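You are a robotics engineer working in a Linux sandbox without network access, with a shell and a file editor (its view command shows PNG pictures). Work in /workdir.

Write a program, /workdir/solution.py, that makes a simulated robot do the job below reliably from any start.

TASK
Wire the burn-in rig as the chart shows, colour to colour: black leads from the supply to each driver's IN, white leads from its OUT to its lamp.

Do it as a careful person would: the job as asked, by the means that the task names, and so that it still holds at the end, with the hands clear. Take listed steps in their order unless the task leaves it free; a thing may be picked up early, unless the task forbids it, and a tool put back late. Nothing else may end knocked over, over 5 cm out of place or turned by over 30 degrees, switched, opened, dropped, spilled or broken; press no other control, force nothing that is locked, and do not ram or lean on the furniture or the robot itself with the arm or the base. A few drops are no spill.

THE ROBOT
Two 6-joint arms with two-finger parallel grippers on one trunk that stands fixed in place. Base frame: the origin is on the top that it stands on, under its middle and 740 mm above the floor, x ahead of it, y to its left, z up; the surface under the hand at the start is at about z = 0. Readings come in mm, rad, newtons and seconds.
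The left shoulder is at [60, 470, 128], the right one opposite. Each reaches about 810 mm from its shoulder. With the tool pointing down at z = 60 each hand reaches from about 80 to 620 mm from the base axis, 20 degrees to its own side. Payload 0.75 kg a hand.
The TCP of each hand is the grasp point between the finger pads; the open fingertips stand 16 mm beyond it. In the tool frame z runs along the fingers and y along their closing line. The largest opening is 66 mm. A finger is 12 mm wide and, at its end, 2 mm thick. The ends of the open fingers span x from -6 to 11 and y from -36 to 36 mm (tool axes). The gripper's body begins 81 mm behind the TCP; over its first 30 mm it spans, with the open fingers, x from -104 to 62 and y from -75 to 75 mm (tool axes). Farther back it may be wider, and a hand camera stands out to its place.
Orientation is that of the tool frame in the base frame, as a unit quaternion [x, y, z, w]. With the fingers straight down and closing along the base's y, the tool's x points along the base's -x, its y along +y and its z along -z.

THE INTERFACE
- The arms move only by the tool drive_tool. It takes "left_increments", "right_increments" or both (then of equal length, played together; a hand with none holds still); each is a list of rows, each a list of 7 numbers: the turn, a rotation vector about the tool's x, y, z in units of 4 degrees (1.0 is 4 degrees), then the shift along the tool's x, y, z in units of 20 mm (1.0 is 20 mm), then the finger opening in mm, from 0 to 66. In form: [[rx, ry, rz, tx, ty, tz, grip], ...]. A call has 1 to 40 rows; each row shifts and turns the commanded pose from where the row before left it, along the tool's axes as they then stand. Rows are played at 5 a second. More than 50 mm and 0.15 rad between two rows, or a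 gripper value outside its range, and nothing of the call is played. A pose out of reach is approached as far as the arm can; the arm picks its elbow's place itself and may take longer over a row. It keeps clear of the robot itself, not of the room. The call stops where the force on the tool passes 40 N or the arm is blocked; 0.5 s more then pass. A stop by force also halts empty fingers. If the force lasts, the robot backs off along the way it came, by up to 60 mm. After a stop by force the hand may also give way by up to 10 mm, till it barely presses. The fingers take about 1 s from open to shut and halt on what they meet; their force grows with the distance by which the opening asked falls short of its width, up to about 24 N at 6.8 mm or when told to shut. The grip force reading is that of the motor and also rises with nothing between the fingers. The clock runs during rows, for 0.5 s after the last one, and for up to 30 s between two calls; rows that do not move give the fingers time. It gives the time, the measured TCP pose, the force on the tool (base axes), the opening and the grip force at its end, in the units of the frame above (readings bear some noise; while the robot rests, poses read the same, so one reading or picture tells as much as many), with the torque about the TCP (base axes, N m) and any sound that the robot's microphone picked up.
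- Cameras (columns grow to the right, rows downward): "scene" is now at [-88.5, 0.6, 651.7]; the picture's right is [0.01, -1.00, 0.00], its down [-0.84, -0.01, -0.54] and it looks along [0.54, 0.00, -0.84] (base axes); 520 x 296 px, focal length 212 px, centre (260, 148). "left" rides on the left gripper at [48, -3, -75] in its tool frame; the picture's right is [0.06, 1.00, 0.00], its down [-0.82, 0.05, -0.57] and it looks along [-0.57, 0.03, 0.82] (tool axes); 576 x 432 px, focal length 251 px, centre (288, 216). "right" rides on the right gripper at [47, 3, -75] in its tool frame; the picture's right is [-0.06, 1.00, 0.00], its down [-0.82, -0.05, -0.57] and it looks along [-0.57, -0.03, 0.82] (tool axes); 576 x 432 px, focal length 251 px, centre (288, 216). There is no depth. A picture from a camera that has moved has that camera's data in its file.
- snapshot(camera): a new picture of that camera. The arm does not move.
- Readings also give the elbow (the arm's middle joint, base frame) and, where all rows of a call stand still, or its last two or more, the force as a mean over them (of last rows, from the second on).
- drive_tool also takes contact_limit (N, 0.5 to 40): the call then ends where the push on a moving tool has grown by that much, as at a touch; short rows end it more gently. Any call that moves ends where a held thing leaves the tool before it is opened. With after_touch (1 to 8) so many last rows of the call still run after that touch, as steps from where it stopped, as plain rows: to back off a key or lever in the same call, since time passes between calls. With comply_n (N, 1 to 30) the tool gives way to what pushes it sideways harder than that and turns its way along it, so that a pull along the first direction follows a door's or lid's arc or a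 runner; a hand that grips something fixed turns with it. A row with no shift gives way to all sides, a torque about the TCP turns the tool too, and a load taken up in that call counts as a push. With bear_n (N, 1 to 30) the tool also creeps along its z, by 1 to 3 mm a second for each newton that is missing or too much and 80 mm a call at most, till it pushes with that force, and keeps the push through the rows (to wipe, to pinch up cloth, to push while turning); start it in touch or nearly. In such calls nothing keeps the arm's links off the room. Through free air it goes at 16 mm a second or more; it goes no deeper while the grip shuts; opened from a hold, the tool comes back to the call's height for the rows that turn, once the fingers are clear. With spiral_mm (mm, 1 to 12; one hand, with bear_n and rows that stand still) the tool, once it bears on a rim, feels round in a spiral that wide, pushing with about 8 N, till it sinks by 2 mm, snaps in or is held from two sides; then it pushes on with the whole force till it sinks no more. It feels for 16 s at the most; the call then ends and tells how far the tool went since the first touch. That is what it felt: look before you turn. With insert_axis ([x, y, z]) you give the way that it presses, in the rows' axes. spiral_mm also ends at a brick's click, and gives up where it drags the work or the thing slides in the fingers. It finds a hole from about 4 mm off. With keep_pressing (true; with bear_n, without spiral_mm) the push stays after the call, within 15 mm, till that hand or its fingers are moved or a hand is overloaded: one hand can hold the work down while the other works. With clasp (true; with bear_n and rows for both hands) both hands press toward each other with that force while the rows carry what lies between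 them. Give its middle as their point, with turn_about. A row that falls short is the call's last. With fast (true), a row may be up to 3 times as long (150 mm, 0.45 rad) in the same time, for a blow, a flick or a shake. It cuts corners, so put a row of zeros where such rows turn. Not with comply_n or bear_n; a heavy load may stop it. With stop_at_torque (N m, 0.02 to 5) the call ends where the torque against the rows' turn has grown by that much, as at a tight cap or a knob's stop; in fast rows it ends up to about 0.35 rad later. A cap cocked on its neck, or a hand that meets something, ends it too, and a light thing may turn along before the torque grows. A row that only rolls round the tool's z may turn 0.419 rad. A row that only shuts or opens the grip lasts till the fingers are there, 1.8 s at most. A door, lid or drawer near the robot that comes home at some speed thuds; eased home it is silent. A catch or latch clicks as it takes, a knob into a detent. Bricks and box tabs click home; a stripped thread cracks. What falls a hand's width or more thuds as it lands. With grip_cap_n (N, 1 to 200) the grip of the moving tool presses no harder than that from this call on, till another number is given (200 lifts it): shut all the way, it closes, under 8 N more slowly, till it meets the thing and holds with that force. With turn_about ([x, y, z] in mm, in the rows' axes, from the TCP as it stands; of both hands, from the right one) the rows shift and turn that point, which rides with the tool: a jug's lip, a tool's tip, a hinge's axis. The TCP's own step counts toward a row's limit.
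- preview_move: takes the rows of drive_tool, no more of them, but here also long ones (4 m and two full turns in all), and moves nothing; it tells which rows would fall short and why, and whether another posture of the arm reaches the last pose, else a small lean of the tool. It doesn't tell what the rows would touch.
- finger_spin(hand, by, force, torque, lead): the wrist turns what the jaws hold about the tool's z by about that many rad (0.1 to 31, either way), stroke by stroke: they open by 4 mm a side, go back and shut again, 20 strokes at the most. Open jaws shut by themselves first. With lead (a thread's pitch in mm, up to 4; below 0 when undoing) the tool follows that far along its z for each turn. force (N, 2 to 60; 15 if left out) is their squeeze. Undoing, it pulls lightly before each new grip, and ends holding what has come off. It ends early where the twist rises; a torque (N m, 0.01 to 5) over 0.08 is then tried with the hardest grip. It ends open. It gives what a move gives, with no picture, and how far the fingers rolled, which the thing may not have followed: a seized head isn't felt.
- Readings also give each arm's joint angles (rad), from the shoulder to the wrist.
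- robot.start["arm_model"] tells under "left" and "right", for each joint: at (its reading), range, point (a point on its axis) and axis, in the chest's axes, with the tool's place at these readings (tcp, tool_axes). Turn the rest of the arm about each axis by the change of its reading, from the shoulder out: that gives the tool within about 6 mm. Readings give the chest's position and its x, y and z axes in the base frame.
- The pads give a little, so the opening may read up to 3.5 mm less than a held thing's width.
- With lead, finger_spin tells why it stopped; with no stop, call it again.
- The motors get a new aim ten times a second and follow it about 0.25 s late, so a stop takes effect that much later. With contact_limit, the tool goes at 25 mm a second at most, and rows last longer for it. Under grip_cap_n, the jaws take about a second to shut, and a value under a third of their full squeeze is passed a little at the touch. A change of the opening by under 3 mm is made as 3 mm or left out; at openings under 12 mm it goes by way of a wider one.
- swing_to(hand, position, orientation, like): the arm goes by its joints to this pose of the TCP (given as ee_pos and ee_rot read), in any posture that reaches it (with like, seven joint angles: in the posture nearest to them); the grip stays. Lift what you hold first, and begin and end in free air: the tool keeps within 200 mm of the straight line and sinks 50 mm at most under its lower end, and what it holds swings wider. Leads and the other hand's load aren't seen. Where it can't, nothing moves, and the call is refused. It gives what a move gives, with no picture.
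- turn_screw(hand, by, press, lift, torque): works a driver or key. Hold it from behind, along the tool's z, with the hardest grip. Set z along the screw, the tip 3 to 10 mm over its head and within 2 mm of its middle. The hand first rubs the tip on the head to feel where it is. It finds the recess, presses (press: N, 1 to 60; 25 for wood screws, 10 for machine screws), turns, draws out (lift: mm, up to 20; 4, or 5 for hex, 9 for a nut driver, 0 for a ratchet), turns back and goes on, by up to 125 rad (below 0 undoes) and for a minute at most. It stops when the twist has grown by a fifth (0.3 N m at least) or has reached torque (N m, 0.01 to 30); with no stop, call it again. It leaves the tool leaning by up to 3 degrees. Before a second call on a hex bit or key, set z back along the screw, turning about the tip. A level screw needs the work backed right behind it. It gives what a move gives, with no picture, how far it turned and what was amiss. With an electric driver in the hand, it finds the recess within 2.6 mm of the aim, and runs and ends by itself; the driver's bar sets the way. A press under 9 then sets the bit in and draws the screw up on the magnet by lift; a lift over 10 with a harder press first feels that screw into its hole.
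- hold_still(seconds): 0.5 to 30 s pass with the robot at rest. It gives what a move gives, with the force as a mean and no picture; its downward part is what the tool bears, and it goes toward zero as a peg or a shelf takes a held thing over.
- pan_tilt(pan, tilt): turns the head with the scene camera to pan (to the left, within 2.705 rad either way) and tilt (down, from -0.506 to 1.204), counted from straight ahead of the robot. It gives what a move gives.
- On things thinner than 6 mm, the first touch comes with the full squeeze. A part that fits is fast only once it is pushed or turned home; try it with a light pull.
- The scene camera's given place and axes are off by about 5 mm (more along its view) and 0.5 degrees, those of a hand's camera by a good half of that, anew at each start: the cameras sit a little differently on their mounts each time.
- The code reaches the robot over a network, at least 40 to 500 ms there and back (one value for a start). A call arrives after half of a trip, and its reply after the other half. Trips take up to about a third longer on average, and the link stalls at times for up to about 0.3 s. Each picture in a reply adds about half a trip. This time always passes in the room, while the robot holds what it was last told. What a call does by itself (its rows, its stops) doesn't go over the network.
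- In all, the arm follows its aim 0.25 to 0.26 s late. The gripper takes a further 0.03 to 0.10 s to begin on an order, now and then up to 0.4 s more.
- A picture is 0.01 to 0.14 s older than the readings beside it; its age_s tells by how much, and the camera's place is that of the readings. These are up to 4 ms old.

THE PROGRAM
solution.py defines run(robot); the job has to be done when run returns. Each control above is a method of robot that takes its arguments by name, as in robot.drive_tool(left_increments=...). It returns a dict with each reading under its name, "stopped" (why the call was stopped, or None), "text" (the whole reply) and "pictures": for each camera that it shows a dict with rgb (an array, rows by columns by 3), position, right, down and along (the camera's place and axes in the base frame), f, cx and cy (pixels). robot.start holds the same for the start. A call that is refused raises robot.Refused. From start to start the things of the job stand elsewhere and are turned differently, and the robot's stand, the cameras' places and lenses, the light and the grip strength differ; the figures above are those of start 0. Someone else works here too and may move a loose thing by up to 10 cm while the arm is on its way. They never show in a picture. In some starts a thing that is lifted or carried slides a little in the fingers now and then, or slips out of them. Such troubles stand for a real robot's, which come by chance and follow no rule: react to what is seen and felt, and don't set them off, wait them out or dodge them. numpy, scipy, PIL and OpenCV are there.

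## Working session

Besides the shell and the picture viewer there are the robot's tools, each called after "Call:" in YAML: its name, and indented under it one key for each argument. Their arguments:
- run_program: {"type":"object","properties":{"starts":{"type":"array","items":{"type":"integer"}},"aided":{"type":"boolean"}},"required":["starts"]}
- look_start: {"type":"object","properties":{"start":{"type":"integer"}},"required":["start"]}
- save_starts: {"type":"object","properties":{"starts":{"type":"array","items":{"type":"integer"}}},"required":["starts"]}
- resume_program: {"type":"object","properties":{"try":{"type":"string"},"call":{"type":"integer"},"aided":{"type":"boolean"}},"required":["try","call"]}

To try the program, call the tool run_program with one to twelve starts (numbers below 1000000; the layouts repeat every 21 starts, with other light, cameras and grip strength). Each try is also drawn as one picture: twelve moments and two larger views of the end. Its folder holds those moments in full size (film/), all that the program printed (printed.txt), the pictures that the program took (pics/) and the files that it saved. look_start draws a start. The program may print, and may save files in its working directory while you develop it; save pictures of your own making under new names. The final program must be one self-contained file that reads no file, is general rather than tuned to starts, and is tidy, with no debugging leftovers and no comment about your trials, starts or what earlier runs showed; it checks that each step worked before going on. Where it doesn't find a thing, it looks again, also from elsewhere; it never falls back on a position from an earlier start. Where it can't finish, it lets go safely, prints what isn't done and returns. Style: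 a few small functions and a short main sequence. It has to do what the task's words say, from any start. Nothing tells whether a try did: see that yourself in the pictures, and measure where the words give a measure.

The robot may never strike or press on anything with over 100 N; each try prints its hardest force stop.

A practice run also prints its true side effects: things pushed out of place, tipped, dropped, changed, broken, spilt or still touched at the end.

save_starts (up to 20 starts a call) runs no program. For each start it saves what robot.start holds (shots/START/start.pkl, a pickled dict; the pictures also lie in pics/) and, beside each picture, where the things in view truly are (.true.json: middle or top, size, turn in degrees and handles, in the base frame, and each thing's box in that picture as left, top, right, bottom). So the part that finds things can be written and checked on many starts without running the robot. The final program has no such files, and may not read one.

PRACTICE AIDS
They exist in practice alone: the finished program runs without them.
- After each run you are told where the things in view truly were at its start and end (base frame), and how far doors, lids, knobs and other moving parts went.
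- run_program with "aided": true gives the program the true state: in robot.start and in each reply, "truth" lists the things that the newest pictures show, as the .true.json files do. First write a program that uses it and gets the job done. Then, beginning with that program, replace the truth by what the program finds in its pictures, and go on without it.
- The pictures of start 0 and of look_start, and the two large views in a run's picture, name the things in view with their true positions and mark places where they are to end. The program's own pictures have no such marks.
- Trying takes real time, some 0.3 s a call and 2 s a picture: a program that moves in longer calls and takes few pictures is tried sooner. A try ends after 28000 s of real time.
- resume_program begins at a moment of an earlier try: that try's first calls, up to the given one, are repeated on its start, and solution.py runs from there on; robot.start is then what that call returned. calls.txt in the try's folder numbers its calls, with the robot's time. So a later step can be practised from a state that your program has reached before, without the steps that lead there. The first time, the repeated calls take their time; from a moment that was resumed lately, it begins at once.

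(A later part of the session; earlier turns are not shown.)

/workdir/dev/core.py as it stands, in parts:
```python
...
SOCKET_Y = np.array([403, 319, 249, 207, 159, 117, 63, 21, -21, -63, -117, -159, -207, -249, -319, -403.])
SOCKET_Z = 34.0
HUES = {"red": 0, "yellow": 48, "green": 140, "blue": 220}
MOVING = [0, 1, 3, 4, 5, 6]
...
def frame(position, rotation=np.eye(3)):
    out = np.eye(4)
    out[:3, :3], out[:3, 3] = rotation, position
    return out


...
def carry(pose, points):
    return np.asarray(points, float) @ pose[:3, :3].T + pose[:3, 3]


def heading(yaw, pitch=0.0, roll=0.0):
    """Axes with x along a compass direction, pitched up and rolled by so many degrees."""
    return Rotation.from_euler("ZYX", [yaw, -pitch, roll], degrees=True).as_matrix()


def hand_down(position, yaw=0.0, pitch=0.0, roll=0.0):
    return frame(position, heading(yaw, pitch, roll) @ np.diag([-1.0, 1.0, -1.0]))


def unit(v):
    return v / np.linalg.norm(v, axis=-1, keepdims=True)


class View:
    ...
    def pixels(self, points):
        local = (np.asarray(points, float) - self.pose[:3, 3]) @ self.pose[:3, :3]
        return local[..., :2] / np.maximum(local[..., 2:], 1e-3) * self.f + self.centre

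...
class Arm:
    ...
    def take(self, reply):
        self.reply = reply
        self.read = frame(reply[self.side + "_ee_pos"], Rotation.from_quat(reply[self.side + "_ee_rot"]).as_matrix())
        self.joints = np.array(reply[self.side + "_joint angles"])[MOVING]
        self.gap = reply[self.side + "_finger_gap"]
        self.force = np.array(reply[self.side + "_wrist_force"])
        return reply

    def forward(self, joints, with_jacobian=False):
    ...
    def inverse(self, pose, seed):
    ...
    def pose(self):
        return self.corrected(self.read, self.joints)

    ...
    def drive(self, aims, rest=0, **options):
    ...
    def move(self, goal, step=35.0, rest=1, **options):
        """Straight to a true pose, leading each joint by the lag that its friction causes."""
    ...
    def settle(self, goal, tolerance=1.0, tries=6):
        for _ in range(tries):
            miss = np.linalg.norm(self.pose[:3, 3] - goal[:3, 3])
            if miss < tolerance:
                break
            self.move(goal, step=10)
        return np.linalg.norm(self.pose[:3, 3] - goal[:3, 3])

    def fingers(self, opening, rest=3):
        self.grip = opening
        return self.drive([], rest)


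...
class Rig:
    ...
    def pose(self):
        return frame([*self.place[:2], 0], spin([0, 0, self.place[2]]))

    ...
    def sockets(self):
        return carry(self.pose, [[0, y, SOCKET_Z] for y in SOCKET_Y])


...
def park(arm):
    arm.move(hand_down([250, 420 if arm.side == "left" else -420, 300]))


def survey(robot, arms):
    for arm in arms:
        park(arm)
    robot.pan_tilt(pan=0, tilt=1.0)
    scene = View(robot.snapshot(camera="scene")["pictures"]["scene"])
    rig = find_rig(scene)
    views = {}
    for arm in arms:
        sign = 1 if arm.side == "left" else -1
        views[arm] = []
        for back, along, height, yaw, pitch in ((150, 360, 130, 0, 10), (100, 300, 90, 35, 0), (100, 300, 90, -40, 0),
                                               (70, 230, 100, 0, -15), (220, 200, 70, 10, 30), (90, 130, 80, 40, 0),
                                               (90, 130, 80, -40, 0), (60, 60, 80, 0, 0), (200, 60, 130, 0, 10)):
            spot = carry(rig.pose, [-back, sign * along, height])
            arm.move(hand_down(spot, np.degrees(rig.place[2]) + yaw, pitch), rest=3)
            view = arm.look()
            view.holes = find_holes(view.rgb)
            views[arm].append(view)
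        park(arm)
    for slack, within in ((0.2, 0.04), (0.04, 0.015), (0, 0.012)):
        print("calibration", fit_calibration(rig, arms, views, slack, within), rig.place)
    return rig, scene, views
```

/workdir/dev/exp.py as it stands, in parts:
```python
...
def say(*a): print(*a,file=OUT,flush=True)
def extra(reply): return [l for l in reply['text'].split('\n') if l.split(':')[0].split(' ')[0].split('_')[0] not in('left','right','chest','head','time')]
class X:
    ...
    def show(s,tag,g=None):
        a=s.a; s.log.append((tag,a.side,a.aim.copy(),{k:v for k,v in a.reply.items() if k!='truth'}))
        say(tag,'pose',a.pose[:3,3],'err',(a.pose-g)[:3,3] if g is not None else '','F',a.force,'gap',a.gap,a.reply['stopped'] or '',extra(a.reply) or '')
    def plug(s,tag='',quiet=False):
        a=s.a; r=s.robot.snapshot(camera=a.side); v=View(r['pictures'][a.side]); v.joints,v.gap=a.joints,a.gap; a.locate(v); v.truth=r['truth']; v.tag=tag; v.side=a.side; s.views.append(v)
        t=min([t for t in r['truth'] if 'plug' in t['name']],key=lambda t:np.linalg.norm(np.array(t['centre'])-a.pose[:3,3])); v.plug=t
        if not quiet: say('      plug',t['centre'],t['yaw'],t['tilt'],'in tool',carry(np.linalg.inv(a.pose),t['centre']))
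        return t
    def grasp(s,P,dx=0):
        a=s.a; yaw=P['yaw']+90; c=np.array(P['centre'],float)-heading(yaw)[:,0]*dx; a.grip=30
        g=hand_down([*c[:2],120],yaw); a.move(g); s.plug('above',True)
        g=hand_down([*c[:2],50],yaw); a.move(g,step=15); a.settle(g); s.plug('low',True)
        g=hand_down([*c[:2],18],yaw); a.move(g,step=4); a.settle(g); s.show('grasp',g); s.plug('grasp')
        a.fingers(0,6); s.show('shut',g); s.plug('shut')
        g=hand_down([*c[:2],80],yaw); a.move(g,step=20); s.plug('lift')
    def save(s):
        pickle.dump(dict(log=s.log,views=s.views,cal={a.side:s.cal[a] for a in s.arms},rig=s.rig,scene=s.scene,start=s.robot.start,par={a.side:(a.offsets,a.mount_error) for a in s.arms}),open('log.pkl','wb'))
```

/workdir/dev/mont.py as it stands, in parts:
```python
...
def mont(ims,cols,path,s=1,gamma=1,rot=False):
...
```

View /workdir/dev/a.png

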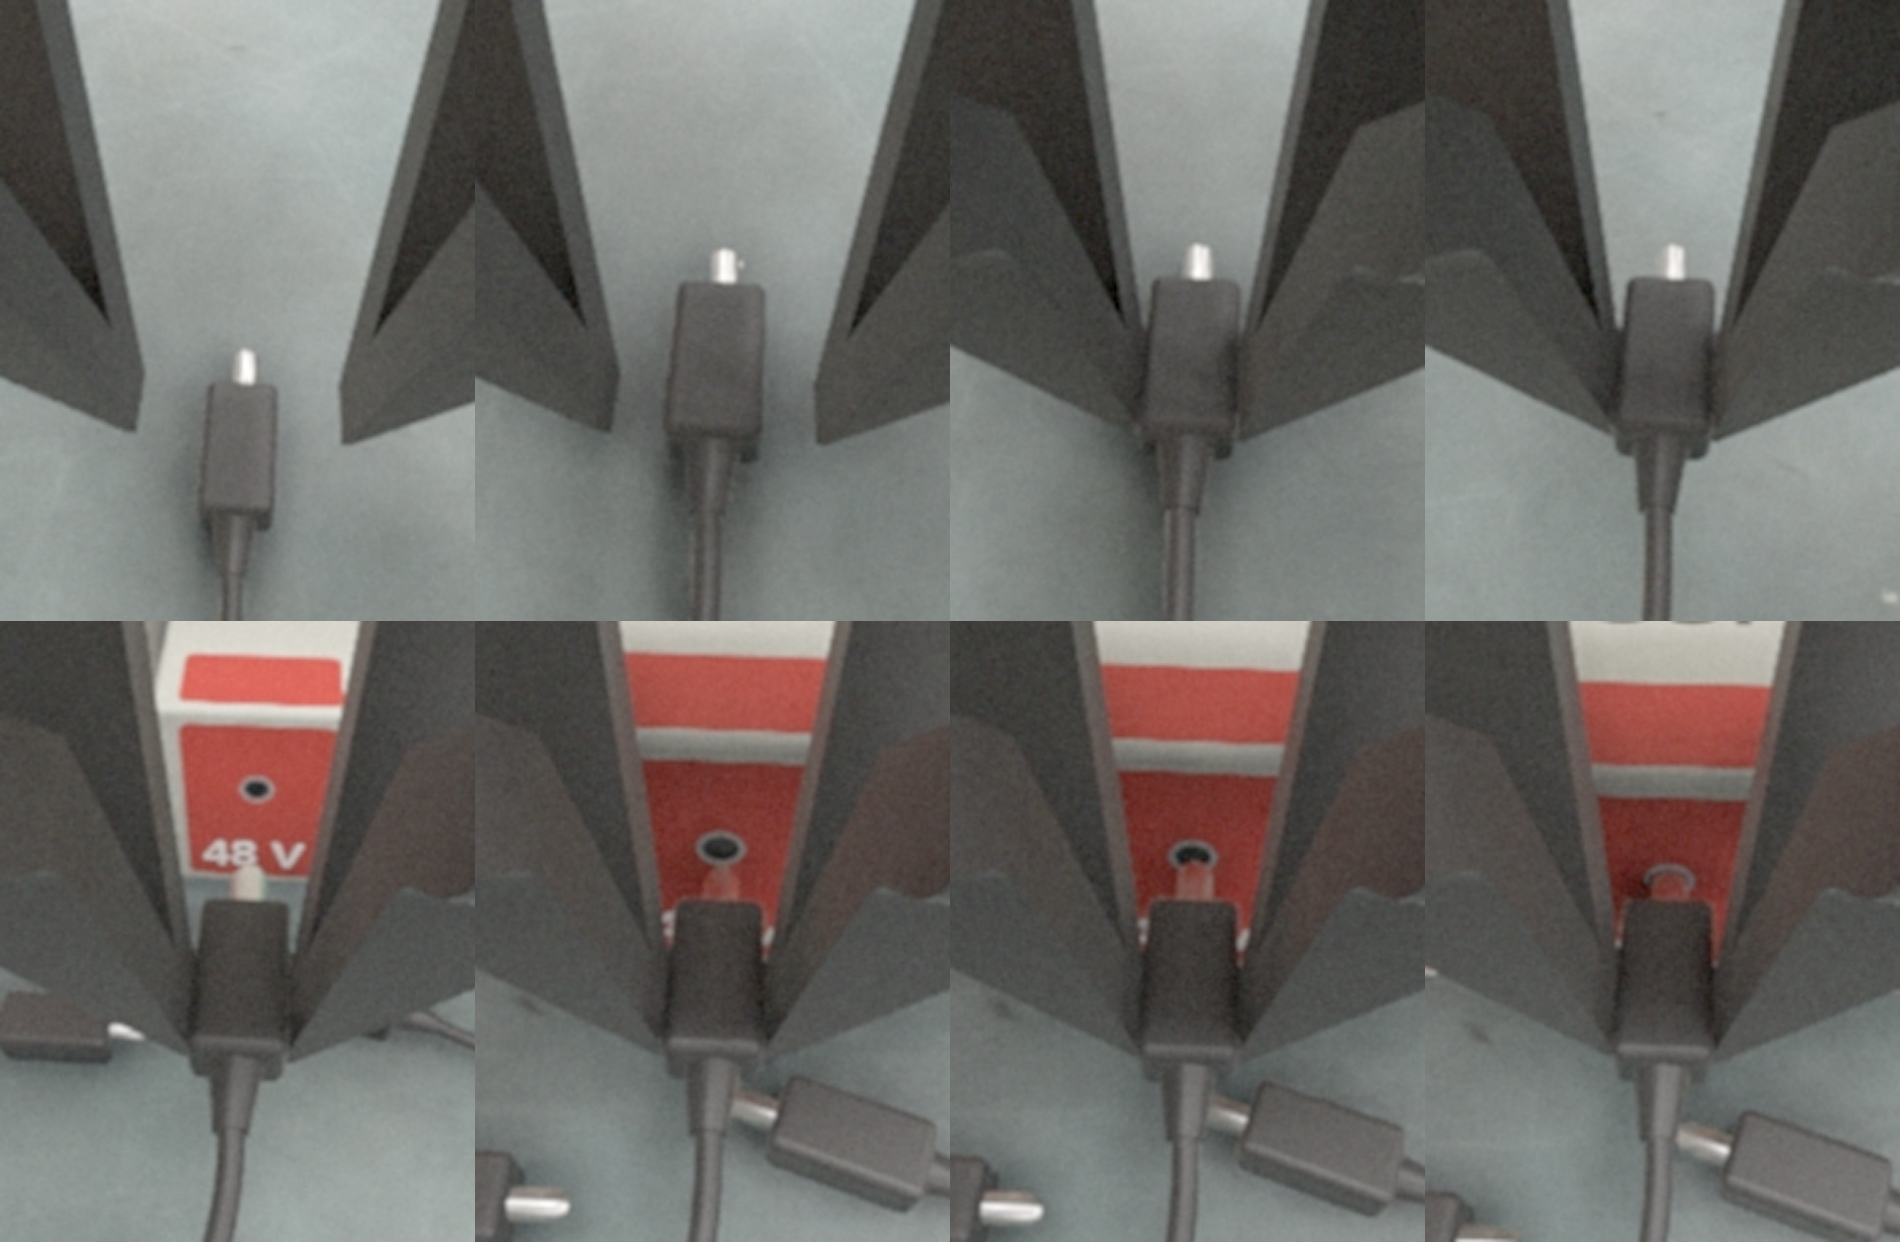

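```bash
cd /workdir/dev; cat > t.py <<'E'
from core import *; import pickle; from mont import *
D=pickle.load(open('/workdir/runs/008_start0/log.pkl','rb'))
V=D['views']; ims=[]
def ortho(v,t,z,off=(-1.3,-1.8,-1.5)):
    R=heading(t['yaw']+90); A,B=np.meshgrid(np.arange(-32,32,.1),np.arange(14,-14,-.1))
    P=np.array(t['centre'])+off+A[...,None]*R[:,0]+B[...,None]*R[:,1]+[0,0,z]
    im=cv2.remap(v.rgb,v.pixels(P).astype(np.float32),None,cv2.INTER_CUBIC)
    im=(255*(im/255.)**(0.6 if t['name'][0]=='r' else 1.5)).astype('uint8')
    for a in range(-30,31,5): cv2.line(im,(320+a*10,0),(320+a*10,12),(255,0,255),1); cv2.putText(im,str(a),(320+a*10,24),0,0.4,(255,0,255))
    for a in range(-10,11,5): cv2.line(im,(0,140-a*10),(12,140-a*10),(255,0,255),1)
    return im
for z in (6,0): ims.append(ortho(V[2],V[2].plug,z))
T=[t for t in D['start']['truth'] if 'plug' in t['name']]
c=[]
for side in D['cal']:
  for v in D['cal'][side]+V[:2]:
    for t in T:
        u=v.pixels(t['centre']); d=np.array(t['centre'])-v.pose[:3,3]
        if 30<u[0]<546 and 20<u[1]<160: c.append((np.linalg.norm(d)/abs(unit(d)[2])**2,v,t))
c.sort(key=lambda x:x[0])
for d,v,t in [x for x in c if x[2]['name'][0]=='r'][:3]+[x for x in c if x[2]['name'][0]=='f'][:2]:
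    print(d,t['centre'],v.pose[:3,3]); ims+=[ortho(v,t,6),ortho(v,t,0)]
mont(ims,2,'a.png')
E
python3 t.py
```

```text
148.97892452738685 [281.0, 61.0, 6.0] [288.90169597 108.79469544 123.89303843]
148.97892452738685 [281.0, 61.0, 6.0] [288.90169597 108.79469544 123.89303843]
187.41847971068827 [289.0, -209.0, 6.0] [ 322.70262333 -180.90057618  176.16682883]
```

View /workdir/dev/a.png

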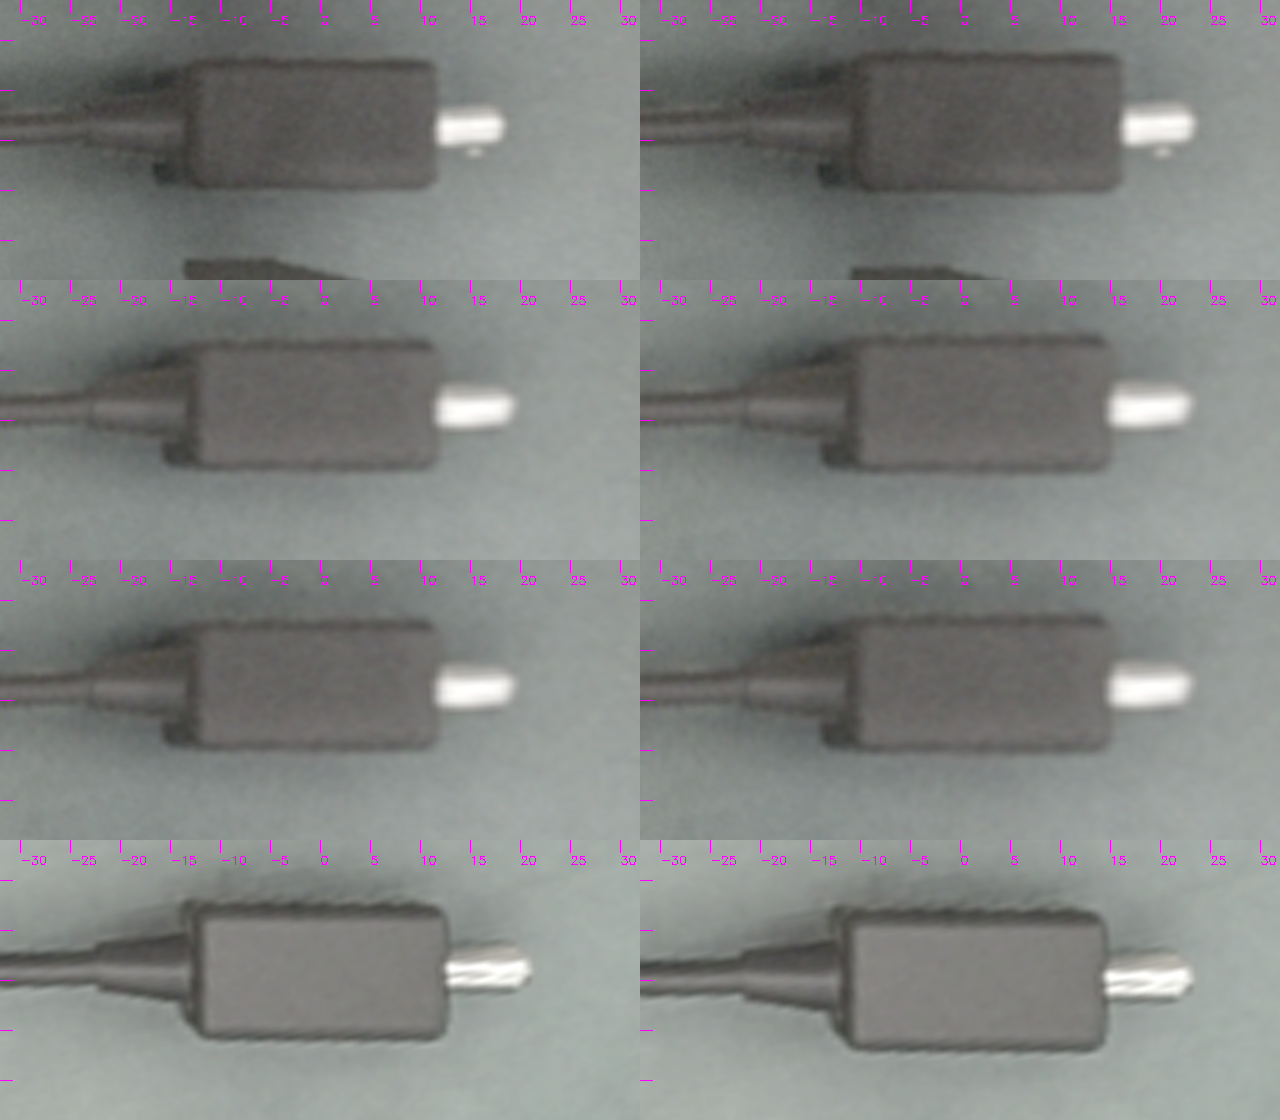

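```bash
cd /workdir/dev; cat > t.py <<'E'
from core import *; import pickle
import matplotlib; matplotlib.use('Agg'); import matplotlib.pyplot as plt
D=pickle.load(open('/workdir/runs/008_start0/log.pkl','rb'))
class Rb: start=D['start']
a=Arm(Rb,'left'); E=[];T=[];C=[]
for tag,side,aim,r in D['log']:
    a.take(r); q=a.inverse(a.read,a.joints); qc=a.inverse(aim,a.joints); _,J=a.forward(q,True)
    tau=-J.T@np.r_[a.force/1000,np.zeros(3)]-J[3:].T@r['left_ft_torque']
    E.append(qc-q);T.append(tau);C.append('r' if tag=='press' else 'b')
E=np.degrees(E);T=np.array(T)
f,ax=plt.subplots(2,3,figsize=(13,7))
for j in range(6): ax.flat[j].scatter(E[:,j],T[:,j],c=C); ax.flat[j].grid()
plt.savefig('a.png',dpi=80)
E
python3 t.py
```

```text
Traceback (most recent call last):
  File "/workdir/dev/t.py", line 2, in <module>
    import matplotlib; matplotlib.use('Agg'); import matplotlib.pyplot as plt
    ^^^^^^^^^^^^^^^^^
ModuleNotFoundError: No module named 'matplotlib'
```

View /workdir/dev/a.png

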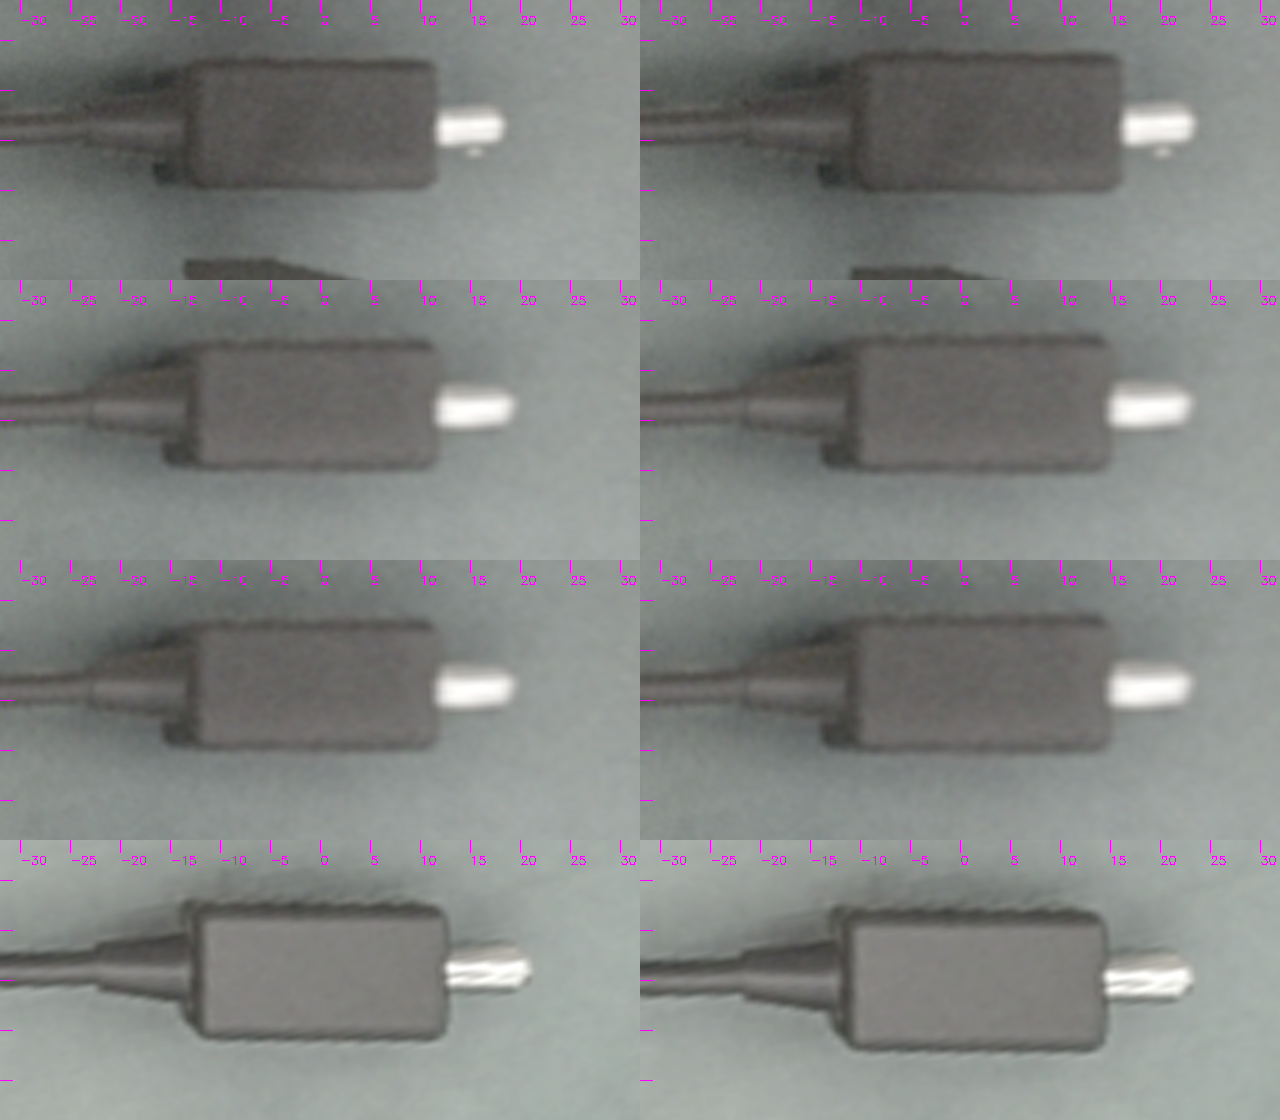

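```bash
cd /workdir/dev; cat > t.py <<'E'
from core import *; import pickle
np.set_printoptions(precision=2,suppress=True,linewidth=200)
D=pickle.load(open('/workdir/runs/008_start0/log.pkl','rb'))
class Rb: start=D['start']
a=Arm(Rb,'left'); E=[];T=[];W=[]
for tag,side,aim,r in D['log'][2:]:
    a.take(r); q=a.inverse(a.read,a.joints); qc=a.inverse(aim,a.joints); _,J=a.forward(q,True); J[:3]/=1000
    w=-np.r_[a.force,r['left_ft_torque']]
    E.append(qc-q);T.append(J.T@w);W.append(w)
E=np.array(E);T=np.array(T);W=np.array(W)
A=np.c_[E,np.ones(len(E))]
K=np.linalg.lstsq(A,T,rcond=None)[0]; print(K.T,(A@K-T).std(0))
K=np.linalg.lstsq(A,W,rcond=None)[0]; print(K.T,(A@K-W).std(0))
print(J)
for e,w in list(zip(E,W))[:8]: print(np.degrees(e),w)
E
python3 t.py
```

```text
[[101.76  -3.89  -7.68  71.16   0.22   0.98  -0.11]
 [ 35.85  73.26 227.11 -47.08 -17.55 -38.3    0.86]
 [ 76.61 -25.12 318.47 -58.17  93.79  12.88   0.69]
 [ 33.19  -2.13   2.58  36.21  -1.47   5.95  -0.09]
 [ 34.59 -47.11 150.23 -20.41  89.98  27.52   0.15]
 [ -5.3   -1.3   -0.57   3.     3.38   6.82  -0.02]] [0.3  0.86 1.14 0.12 0.52 0.03]
[[-283.24  180.24 -523.56  -29.2  -281.85 -122.29   -0.4 ]
 [  30.07 -183.09  576.43 -186.12  284.37  107.27    0.9 ]
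 [ -45.63 -182.71 -330.45   77.56  125.1    84.54   -1.6 ]
 [  -2.08    2.95   -1.96   -3.77   10.89   -5.07    0.01]
 [  -7.95    4.06   -2.51    9.29    1.88   -3.29   -0.05]
 [  -6.     -0.97   -0.72    3.6     3.55    6.69   -0.02]] [2.12 2.46 1.48 0.12 0.11 0.03]
[[-0.36 -0.06 -0.2  -0.14 -0.13 -0.  ]
 [-0.32  0.07  0.24 -0.12  0.15  0.  ]
 [-0.   -0.48 -0.28 -0.01 -0.    0.  ]
 [ 0.    0.76  0.76 -0.6   0.77 -0.04]
 [ 0.    0.65  0.65  0.7   0.63 -0.04]
 [-1.    0.   -0.    0.38  0.06  1.  ]]
[-0.42  0.38 -0.27  0.43  0.07 -0.33] [ 9.7  -8.5  -0.1   0.11  0.21 -0.  ]
[-1.14  0.59 -0.8  -0.89 -0.6  -0.52] [ 20.3  -11.4   -2.3    0.11   0.15  -0.04]
[-1.47 -0.74  0.25 -0.9  -0.68 -0.16] [ 2.7   8.   -4.3  -0.26 -0.15  0.04]
[-1.1   0.1  -1.23 -1.35 -0.47 -0.32] [ 19.3  -10.2    4.     0.2   -0.13  -0.06]
[-0.83 -0.9   0.21 -1.11 -0.46  0.04] [-0.    9.5  -2.8  -0.18 -0.29 -0.03]
[-1.26 -1.36 -0.51 -0.66 -0.09 -0.36] [10.   -0.3   5.    0.05  0.09  0.08]
[-1.21 -0.74 -0.19 -1.03 -0.92  0.12] [ 9.1   2.2  -1.8  -0.24 -0.34  0.01]
[-1.23 -1.75  0.09 -1.01  0.06  0.06] [-1.7  12.2   0.7   0.13 -0.13  0.05]
```

```bash
cd /workdir/dev; cat > t.py <<'E'
from core import *; import pickle
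np.set_printoptions(precision=2,suppress=True,linewidth=200)
D=pickle.load(open('/workdir/runs/008_start0/log.pkl','rb'))
class Rb: start=D['start']
a=Arm(Rb,'left'); E=[];Js=[];W=[]
L=[(aim,r) for tag,side,aim,r in D['log'][2:]]; n=len(L)
M,out=pickle.load(open('/workdir/runs/006_start0/log.pkl','rb'))
L+=[(a.forward(q[MOVING]),r) for _,q,r in out]
for aim,r in L:
    a.take(r); q=a.inverse(a.read,a.joints); qc=a.inverse(aim,a.joints); _,J=a.forward(q,True); J[:3]/=1000
    E.append(qc-q);Js.append(J);W.append(-np.r_[a.force,r['left_ft_torque']])
E=np.array(E);Js=np.array(Js);W=np.array(W)
def pred(x):
    tau=E*x[:6]+x[6:12]; w=np.exp(np.r_[0,x[13:18]])
    Jw=Js*w; A=Jw@Js.transpose(0,2,1)+np.diag([0,0,0,1,1,1])*np.exp(x[12])
    return np.linalg.solve(A,(Jw@tau[...,None]))[...,0]
for fixw in (1,0):
  o=least_squares(lambda x:np.r_[((pred(x)-W)/[1,1,1,.05,.05,.05]).ravel(),x[13:]*(100 if fixw else .1)],np.r_[[100]*6,np.zeros(6),1,np.zeros(5)],loss='soft_l1')
  x=o.x; print(x[:6],x[6:12],np.exp(x[12:])); print((pred(x)-W)[:n].std(0),(pred(x)-W)[n:].std(0))
E
python3 t.py
```

```text
[121.14  88.49 329.83  74.75 210.99  63.34] [-0.11  0.16 -1.23 -0.23  0.3   0.04] [10.8   1.    1.01  1.    1.    1.  ]
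[3.26 3.73 2.79 0.13 0.13 0.05] [2.23 2.35 1.74 0.13 0.13 0.03]
[130.09 113.58 265.01  87.62 183.54   7.07] [-0.02  0.27 -0.99 -0.2   0.23 -0.  ] [24.43  1.19 10.32  2.69  2.25 40.97]
[3.23 3.44 2.45 0.13 0.13 0.05] [2.14 2.2  2.16 0.13 0.13 0.03]
```

```bash
cd /workdir; sed -i 's/^SOCKET_Z = 34.0/SOCKET_Z = 36.0/; s/        print("calibration", fit_calibration(rig, arms, views, slack, within), rig.place)/        quality = fit_calibration(rig, arms, views, slack, within)\n    print("calibration", quality, rig.place)/' dev/core.py; cat >> dev/exp.py <<'E'
def resync(a):
    r=a.robot.swing_to(hand=a.side,position=a.read[:3,3].tolist(),orientation=Rotation.from_matrix(a.read[:3,:3]).as_quat().tolist()); a.aim=a.read; a.take(r)
def tip_in_hand(s,t,shift):
    tl=np.radians(t['tilt']-90); d=heading(t['yaw']+90,t['tilt']-90)[:,0]
    return carry(np.linalg.inv(s.a.pose),np.array(t['centre'])+d*t['size'][2]/2-shift)
KP=np.array([130,80,300,50,120,8.])
def press(a,F,rest=2):
    q=a.inverse(a.read,a.joints); _,J=a.forward(q,True)
    tau=J[:3].T@F/1000; go=np.linalg.solve(J,np.r_[unit(F),0,0,0]); side=np.clip(go/np.radians(.03),-1,1)
    lead=(a.LAG_UP+a.LAG_DOWN+side*(a.LAG_UP-a.LAG_DOWN))/2
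    return a.drive([a.forward(q+lead+tau/KP)],rest)
E
cat > solution.py <<'E'
import sys; sys.path.insert(0,'/workdir/dev')
from exp import *
def run(robot):
    s=X(robot); a=s.a; rig=s.rig
    shift=np.array([420-rig.place[0],50*np.sign(rig.place[1])-rig.place[1],0])
    R=sorted([t for t in robot.start['truth'] if t['name']=='round plug' and t['centre'][1]>50 and abs(t['yaw'])>90],key=lambda t:t['centre'][0])
    F=[t for t in robot.start['truth'] if t['name']=='flat plug' and t['centre'][1]>-50 and abs(t['yaw'])>90]
    for P,k,how in ((R[0],7,'spiral'),(R[1],5,'own'),(F[0],2,'spiral')):
        a.move(hand_down([250,200,150],-45))
        s.grasp(P)
        S=rig.sockets[k]; say('socket',S,how)
        a.move(hand_down([300,S[1],100],-45),step=25)
        g=hand_down(S+[-70,0,40],0); a.move(g,step=25); t=s.plug('front')
        inhand=tip_in_hand(s,t,shift)
        def at(d): 
            g=hand_down([0,0,0],0); g[:3,3]=S+d-g[:3,:3]@inhand; return g
        g=at([-15,0,0]); a.move(g,step=10); a.settle(g)
        g=at([-2,0,0]); a.move(g,step=2); a.settle(g,.6); s.show('near',g); s.plug('near')
        if how=='spiral':
            a.drive([],3,bear_n=25,spiral_mm=3,insert_axis=[-1,0,0]); s.show('spiral',g); s.plug('push')
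        else:
            for f in (1,2,3,4,6,8,11,14,17,20,23,26):
                press(a,np.array([f,0,0.])); s.show('press %d'%f,g); s.plug('push')
                if extra(a.reply): break
        a.fingers(26,5); s.show('open',g); s.plug('open')
        a.drive([frame([-5,0,40])@a.aim],1); s.show('up',g); s.plug('up'); resync(a); s.show('sync',g)
    park(a); s.plug('end'); robot.snapshot(camera='scene')
    s.save()
E
cat > dev/show.sh <<'E'
cut -c1-330 $1/detail.txt | sed 's/pose//; s/gap//' | tr -s ' ' | awk '/^ plug/{printf " |%s",$0; next}{printf "\n%s",$0}'; echo
E
```

```text
(no output)
```

Call:
run_program:
  starts: [0]
  aided: true

```text
start 0: the program ran to its end; ended at 279 s after 198 calls; force stops 1, the hardest at 41 N; side effects: none; picture: runs/009_start0/film.png
truly, at the start (base frame, mm): black lead middle [369.0, 313.0, 3.0]; round plug middle [366.0, 469.0, 6.0], turned 0.0 degrees; round plug middle [368.0, 156.0, 6.0], turned -180.0 degrees; black lead middle [337.0, -60.0, 3.0]; round plug middle [381.0, 89.0, 6.0], turned -17.0 degrees; round plug middle [289.0, -209.0, 6.0], turned 163.0 degrees; black lead middle [315.0, 214.0, 3.0]; round plug middle [347.0, 367.0, 6.0], turned -12.0 degrees; round plug middle [281.0, 61.0, 6.0], turned 168.0 degrees; black lead middle [395.0, -129.0, 3.0]; round plug middle [394.0, 27.0, 6.0], turned 0.0 degrees; round plug middle [393.0, -285.0, 6.0], turned 180.0 degrees; white lead middle [80.0, 152.0, 3.0]; flat plug middle [39.0, 333.0, 6.0], turned 12.0 degrees; flat plug middle [115.0, -31.0, 6.0], turned -167.0 degrees; white lead middle [142.0, -76.0, 4.0]
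truly, at the end (base frame, mm): black lead middle [320.0, 277.0, 4.0]; round plug middle [349.0, 420.0, 6.0], turned -23.0 degrees; round plug middle [397.0, 182.0, 6.0], turned -91.0 degrees; black lead middle [337.0, -60.0, 3.0]; round plug middle [381.0, 89.0, 6.0], turned -17.0 degrees; round plug middle [289.0, -209.0, 6.0], turned 163.0 degrees; black lead middle [326.0, 174.0, 9.0]; round plug middle [336.0, 323.0, 6.0], turned -17.0 degrees; round plug middle [402.0, 72.0, 35.0], turned -94.0 degrees; black lead middle [395.0, -129.0, 3.0]; round plug middle [394.0, 27.0, 6.0], turned 0.0 degrees; round plug middle [393.0, -285.0, 6.0], turned 180.0 degrees; white lead middle [218.0, 327.0, 7.0]; flat plug middle [33.0, 339.0, 6.0], turned 80.0 degrees; flat plug middle [398.0, 304.0, 29.0], turned -111.0 degrees; white lead middle [363.0, 262.0, 8.0]
calibration (np.float64(0.1215838296229208), 56) [419.3  48.2   0. ]
```

```bash
cd /workdir; sh dev/show.sh runs/009_start0
```

```text
grasp [281. 61.5 17.2] err [-0. 0.5 -0.8] F [ 1.6 -2.1 3.3] 30.1  | plug [281.0, 61.0, 6.0] 168.0 90 in tool [-0.5 0.1 11.2]
shut [279.8 61.3 16.8] err [-1.2 0.3 -1.2] F [-2.2 2.5 8.9] 13.1  | plug [279.0, 62.0, 6.0] 167.0 90 in tool [ 0.4 -0.9 10.8] | plug [279.0, 62.0, 67.0] 166.0 90 in tool [ 0.1 -0.6 10.6]
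socket [419.2 69.2 36. ] spiral | plug [352.0, 70.0, 64.0] -92.0 90 in tool [-1.6 1.1 10.5]
near [393.9 70.8 46. ] err [ 0. 0.2 -0.4] F [-2.7 3.8 -0.7] 13.1  | plug [395.0, 72.0, 35.0] -91.0 90 in tool [-1.1 1.2 11. ]
spiral [401.6 69.2 49.7] err [ 7.8 -1.5 3.2] F [-3.2 3.2 -2.1] 13.1 stopped in row 3 (left hand): it sank and bears again, or is held from two sides; the commanded pose is now the measured one ['the left tool went since the first touch: [5.2, 0.0, 0.5]', 'stopped in row 3 (left hand): it sank and bears again, or is  | plug [402.0, 71.0, 38.0] -90.0 83 in tool [-0.8 1.9 11.6]
open [401.7 69.3 50. ] err [ 7.9 -1.4 3.5] F [-3.9 4.4 -1.9] 25.9  | plug [402.0, 72.0, 35.0] -94.0 93 in tool [-0.8 2.7 14.9]
up [397.1 70.7 73.7] err [ 3.2 0. 27.3] F [-1.1 0.7 -5.9] 25.9  | plug [402.0, 72.0, 35.0] -94.0 93 in tool [-7.3 0.5 38.4]
sync [396.5 70.6 71.2] err [ 2.6 -0.1 24.8] F [0.9 0. 2. ] 25.9 
grasp [367.6 156.6 17.3] err [-0.4 0.6 -0.7] F [-2.5 2. -1.7] 30.1  | plug [368.0, 156.0, 6.0] -180.0 90 in tool [-0.6 0.4 11.3]
shut [367.5 156.2 17.3] err [-0.5 0.2 -0.7] F [ 3.6 -3.5 0.6] 13.1  | plug [367.0, 156.0, 6.0] -180.0 90 in tool [-0.2 -0.5 11.3] | plug [365.0, 157.0, 61.0] -180.0 89 in tool [-1.1 -0.2 11.4]
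socket [419.1 165.2 36. ] own | plug [349.0, 169.0, 57.0] -90.0 89 in tool [-2.1 1.9 11.6]
near [391.8 165.6 42.5] err [-1.4 0.4 -5.1] F [ 3.7 -3.9 -3.7] 13.1  | plug [394.0, 167.0, 31.0] -90.0 90 in tool [-2.2 1.3 11.5]
press 1 [391.9 168.1 36.2] err [ -1.3 2.8 -11.4] F [-3.9 3. 1.1] 13.1  | plug [394.0, 170.0, 25.0] -90.0 89 in tool [-2.3 1.7 11.2]
press 2 [392.1 171.7 29.4] err [ -1.1 6.4 -18.2] F [-6.8 5.9 -0.3] 13.1  | plug [394.0, 173.0, 18.0] -90.0 88 in tool [-2.2 0.9 11.3]
press 3 [393.9 176.4 23. ] err [ 0.7 11.1 -24.6] F [-1.6 1.9 0.9] 13.1  | plug [396.0, 178.0, 11.0] -90.0 88 in tool [-2.6 1. 12. ]
press 4 [395.9 179.3 20.7] err [ 2.7 14. -26.9] F [-7.2 4.7 4. ] 13.1  | plug [398.0, 181.0, 9.0] -91.0 88 in tool [-2.5 1. 11.7]
press 6 [396.2 179.7 20.6] err [ 3. 14.4 -27. ] F [-13.3 5.2 6. ] 13.1  | plug [398.0, 182.0, 9.0] -91.0 88 in tool [-2.2 1.6 11.7]
press 8 [396.2 179.7 20.5] err [ 3. 14.4 -27.1] F [-17.6 4.6 3.9] 13.1  | plug [398.0, 182.0, 9.0] -91.0 88 in tool [-2.2 1.6 11.6]
press 11 [396.1 179.7 20.5] err [ 2.9 14.4 -27.1] F [-19. 2.5 6.7] 13.1  | plug [398.0, 182.0, 9.0] -91.0 88 in tool [-2.3 1.6 11.6]
press 14 [396.1 179.8 20.6] err [ 2.9 14.5 -27. ] F [-24.7 4.4 2.6] 13.1  | plug [398.0, 182.0, 9.0] -91.0 88 in tool [-2.3 1.5 11.7]
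press 17 [396.1 179.8 20.6] err [ 2.9 14.5 -27. ] F [-27.1 2.9 3. ] 13.1  | plug [398.0, 182.0, 9.0] -91.0 88 in tool [-2.4 1.5 11.7]
press 20 [396.1 179.9 20.7] err [ 2.9 14.6 -26.9] F [-30.9 1.8 4.5] 13.1  | plug [398.0, 182.0, 9.0] -91.0 88 in tool [-2.4 1.4 11.8]
press 23 [396. 180. 20.8] err [ 2.8 14.7 -26.8] F [-35.7 2.3 1. ] 13.1  | plug [398.0, 182.0, 9.0] -92.0 88 in tool [-2.4 1.2 11.9]
press 26 [396.1 180.1 20.9] err [ 2.9 14.8 -26.7] F [-39. 3.7 -1.9] 13.1  | plug [398.0, 182.0, 9.0] -92.0 88 in tool [-2.3 1.1 11.9]
open [397.2 180. 22.2] err [ 4. 14.7 -25.4] F [ 1.8 -1.6 0.8] 23.7 stopped in row 1 (left hand): the force on the tool passed its limit at 41 N (the readings are from after the stop); the commanded pose is now the measured one ['stops so far: 1, the hardest at 41 N', 'stopped in row 1 (left hand): the force on the | plug [397.0, 182.0, 6.0] -91.0 88 in tool [-0.3 0.7 16.3]
up [393.2 183.1 50.5] err [-0. 17.8 2.9] F [-0.5 0.5 -5.5] 26.2 ['stops so far: 1, the hardest at 41 N'] | plug [397.0, 182.0, 6.0] -91.0 88 in tool [-6.3 -5. 44. ]
sync [393.1 183.3 49.5] err [-0.1 18. 1.9] F [ 1.2 -0.8 3. ] 26.2 ['stops so far: 1, the hardest at 41 N']
grasp [115.7 -30. 17.2] err [ 0.7 1. -0.8] F [-0.3 9.2 9. ] 30.1 ['stops so far: 1, the hardest at 41 N'] | plug [115.0, -31.0, 6.0] -167.0 90 in tool [-0.9 -0.9 11.2]
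shut [115.1 -30.1 17.2] err [ 0.1 0.9 -0.8] F [ 0.1 7.4 11.5] 15.0 ['stops so far: 1, the hardest at 41 N'] | plug [114.0, -32.0, 6.0] -167.0 91 in tool [-1.7 -1.5 11.2] | plug [115.0, -28.0, 57.0] -167.0 89 in tool [-1.3 -0.9 11. ]
socket [418.9 297.2 36. ] spiral | plug [349.0, 298.0, 58.0] -90.0 90 in tool [-4.4 0.2 10.8]
near [382.5 300.3 39.6] err [-8.7 1.3 -6.9] F [-9.7 1. -3.6] 12.5 ['stops so far: 1, the hardest at 41 N'] | plug [398.0, 300.0, 33.0] -101.0 93 in tool [-15.7 -0.4 6.1]
spiral [384.3 302.7 41.2] err [-6.9 3.8 -5.2] F [-14.5 -1.9 0. ] 12.8 ['the left tool went since the first touch: [1.7, 2.5, 0.9]', 'stops so far: 1, the hardest at 41 N'] | plug [398.0, 301.0, 34.0] -106.0 90 in tool [-13.9 -1.6 6.7]
open [393.9 307.3 42.7] err [ 2.7 8.4 -3.7] F [-1.9 0.6 -3.7] 25.9 ['stops so far: 1, the hardest at 41 N'] | plug [398.0, 304.0, 29.0] -111.0 99 in tool [-4.2 -3.6 13.6]
up [390.4 308.1 81.4] err [-0.8 9.1 35. ] F [-1.4 0.5 -5.4] 25.9 ['stops so far: 1, the hardest at 41 N'] | plug [398.0, 304.0, 29.0] -111.0 99 in tool [-7.9 -5. 52.3]
sync [390.1 307.8 81.4] err [-1.1 8.9 34.9] F [0.3 0. 3.2] 25.9 ['stops so far: 1, the hardest at 41 N'] | plug [349.0, 420.0, 6.0] -23.0 90 in tool [-102. 0.7 291.3]
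```

```bash
cd /workdir; cd dev; cat > t.py <<'E'
from core import *; import pickle; from mont import *
np.set_printoptions(precision=2,suppress=True,linewidth=200)
D=pickle.load(open('/workdir/runs/009_start0/log.pkl','rb'))
class Rb: start=D['start']
a=Arm(Rb,'left')
for tag,side,aim,r in D['log']:
    a.take(r); q=a.inverse(a.read,a.joints); qc=a.inverse(aim,a.joints)
    if tag in('near','sync','up','grasp','press 1'): print(tag,np.degrees(qc-q),(aim-a.read)[:3,3])
    if tag in('spiral','sync') and r['time']<170: print([l for l in r['text'].split('\n') if not l.startswith(('right','left_','chest'))],[k for k in r if not k.startswith(('right','left_','chest'))])
V=D['views']; print([(i,v.tag) for i,v in enumerate(V)])
ims=[V[i].rgb[120:330,200:376] for i in (6,7,8,9,-7,-5,-4,-3)]
mont(ims,4,'a.png',s=2.5,gamma=0.7,rot=True)
E
python3 t.py
```

```text
grasp [-0.03  0.47  0.58  0.49 -0.44 -0.12] [-2.51  2.03 -6.52]
near [-0.06 -0.29 -0.41  0.   -0.17  0.11] [ 2.27 -2.01  4.74]
['time: 118.9', "left joints allow a turn about the tool's z of: [3.84, -2.094]", 'the left tool went since the first touch: [5.2, 0.0, 0.5]', 'head pan, tilt: [0.002, 1.0]', 'stopped in row 3 (left hand): it sank and bears again, or is held from two sides; the commanded pose is now the measured one'] ['stopped', 'text', 'time', "left joints allow a turn about the tool's z of", 'the left tool went since the first touch', 'head pan, tilt', 'stopped in row 3 (left hand)', 'pictures']
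up [ 1.18 -4.81  5.18 -1.37 -4.61  2.  ] [-6.13 -2.11 17.34]
sync [-0.07 -0.39  0.19  0.03 -0.21 -0.08] [0.6 0.1 2.6]
['time: 123.6', 'head pan, tilt: [0.002, 1.0]'] ['stopped', 'text', 'time', 'head pan, tilt', 'pictures']
grasp [ 0.12 -1.42  0.09 -0.16 -0.55 -0.1 ] [ 2.37 -3.32 10.6 ]
near [-0.32 -2.17 -0.23  0.25  0.25 -0.53] [ 3.62 -1.02 18.23]
press 1 [-0.2  -0.43 -0.09  0.08 -0.17  0.14] [ 2.14 -0.25  3.73]
up [-3.28 -2.34 -1.34 -3.08 -1.67 -0.45] [34.69 16.93 25.43]
sync [ 0.01 -0.15  0.02  0.01 -0.04  0.  ] [ 0.1 -0.2  1. ]
grasp [ 0.22  0.7  -0.6  -0.    0.54  0.12] [-1.86 -0.23 -3.29]
near [-0.55 -2.11 -1.08 -0.48 -0.91 -0.35] [13.66 -1.89 18.52]
up [ 0.94 -2.27 -0.38  0.83 -0.31  0.38] [ 0.26 -9.99 16.42]
sync [-0.02 -0.04  0.03 -0.06 -0.1   0.01] [0.3 0.2 0.1]
[(0, 'above'), (1, 'low'), (2, 'grasp'), (3, 'shut'), (4, 'lift'), (5, 'front'), (6, 'near'), (7, 'push'), (8, 'open'), (9, 'up'), (10, 'above'), (11, 'low'), (12, 'grasp'), (13, 'shut'), (14, 'lift'), (15, 'front'), (16, 'near'), (17, 'push'), (18, 'push'), (19, 'push'), (20, 'push'), (21, 'push'), (22, 'push'), (23, 'push'), (24, 'push'), (25, 'push'), (26, 'push'), (27, 'push'), (28, 'push'), (29, 'open'), (30, 'up'), (31, 'above'), (32, 'low'), (33, 'grasp'), (34, 'shut'), (35, 'lift'), (36, 'front'), (37, 'near'), (38, 'push'), (39, 'open'), (40, 'up'), (41, 'end')]
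```

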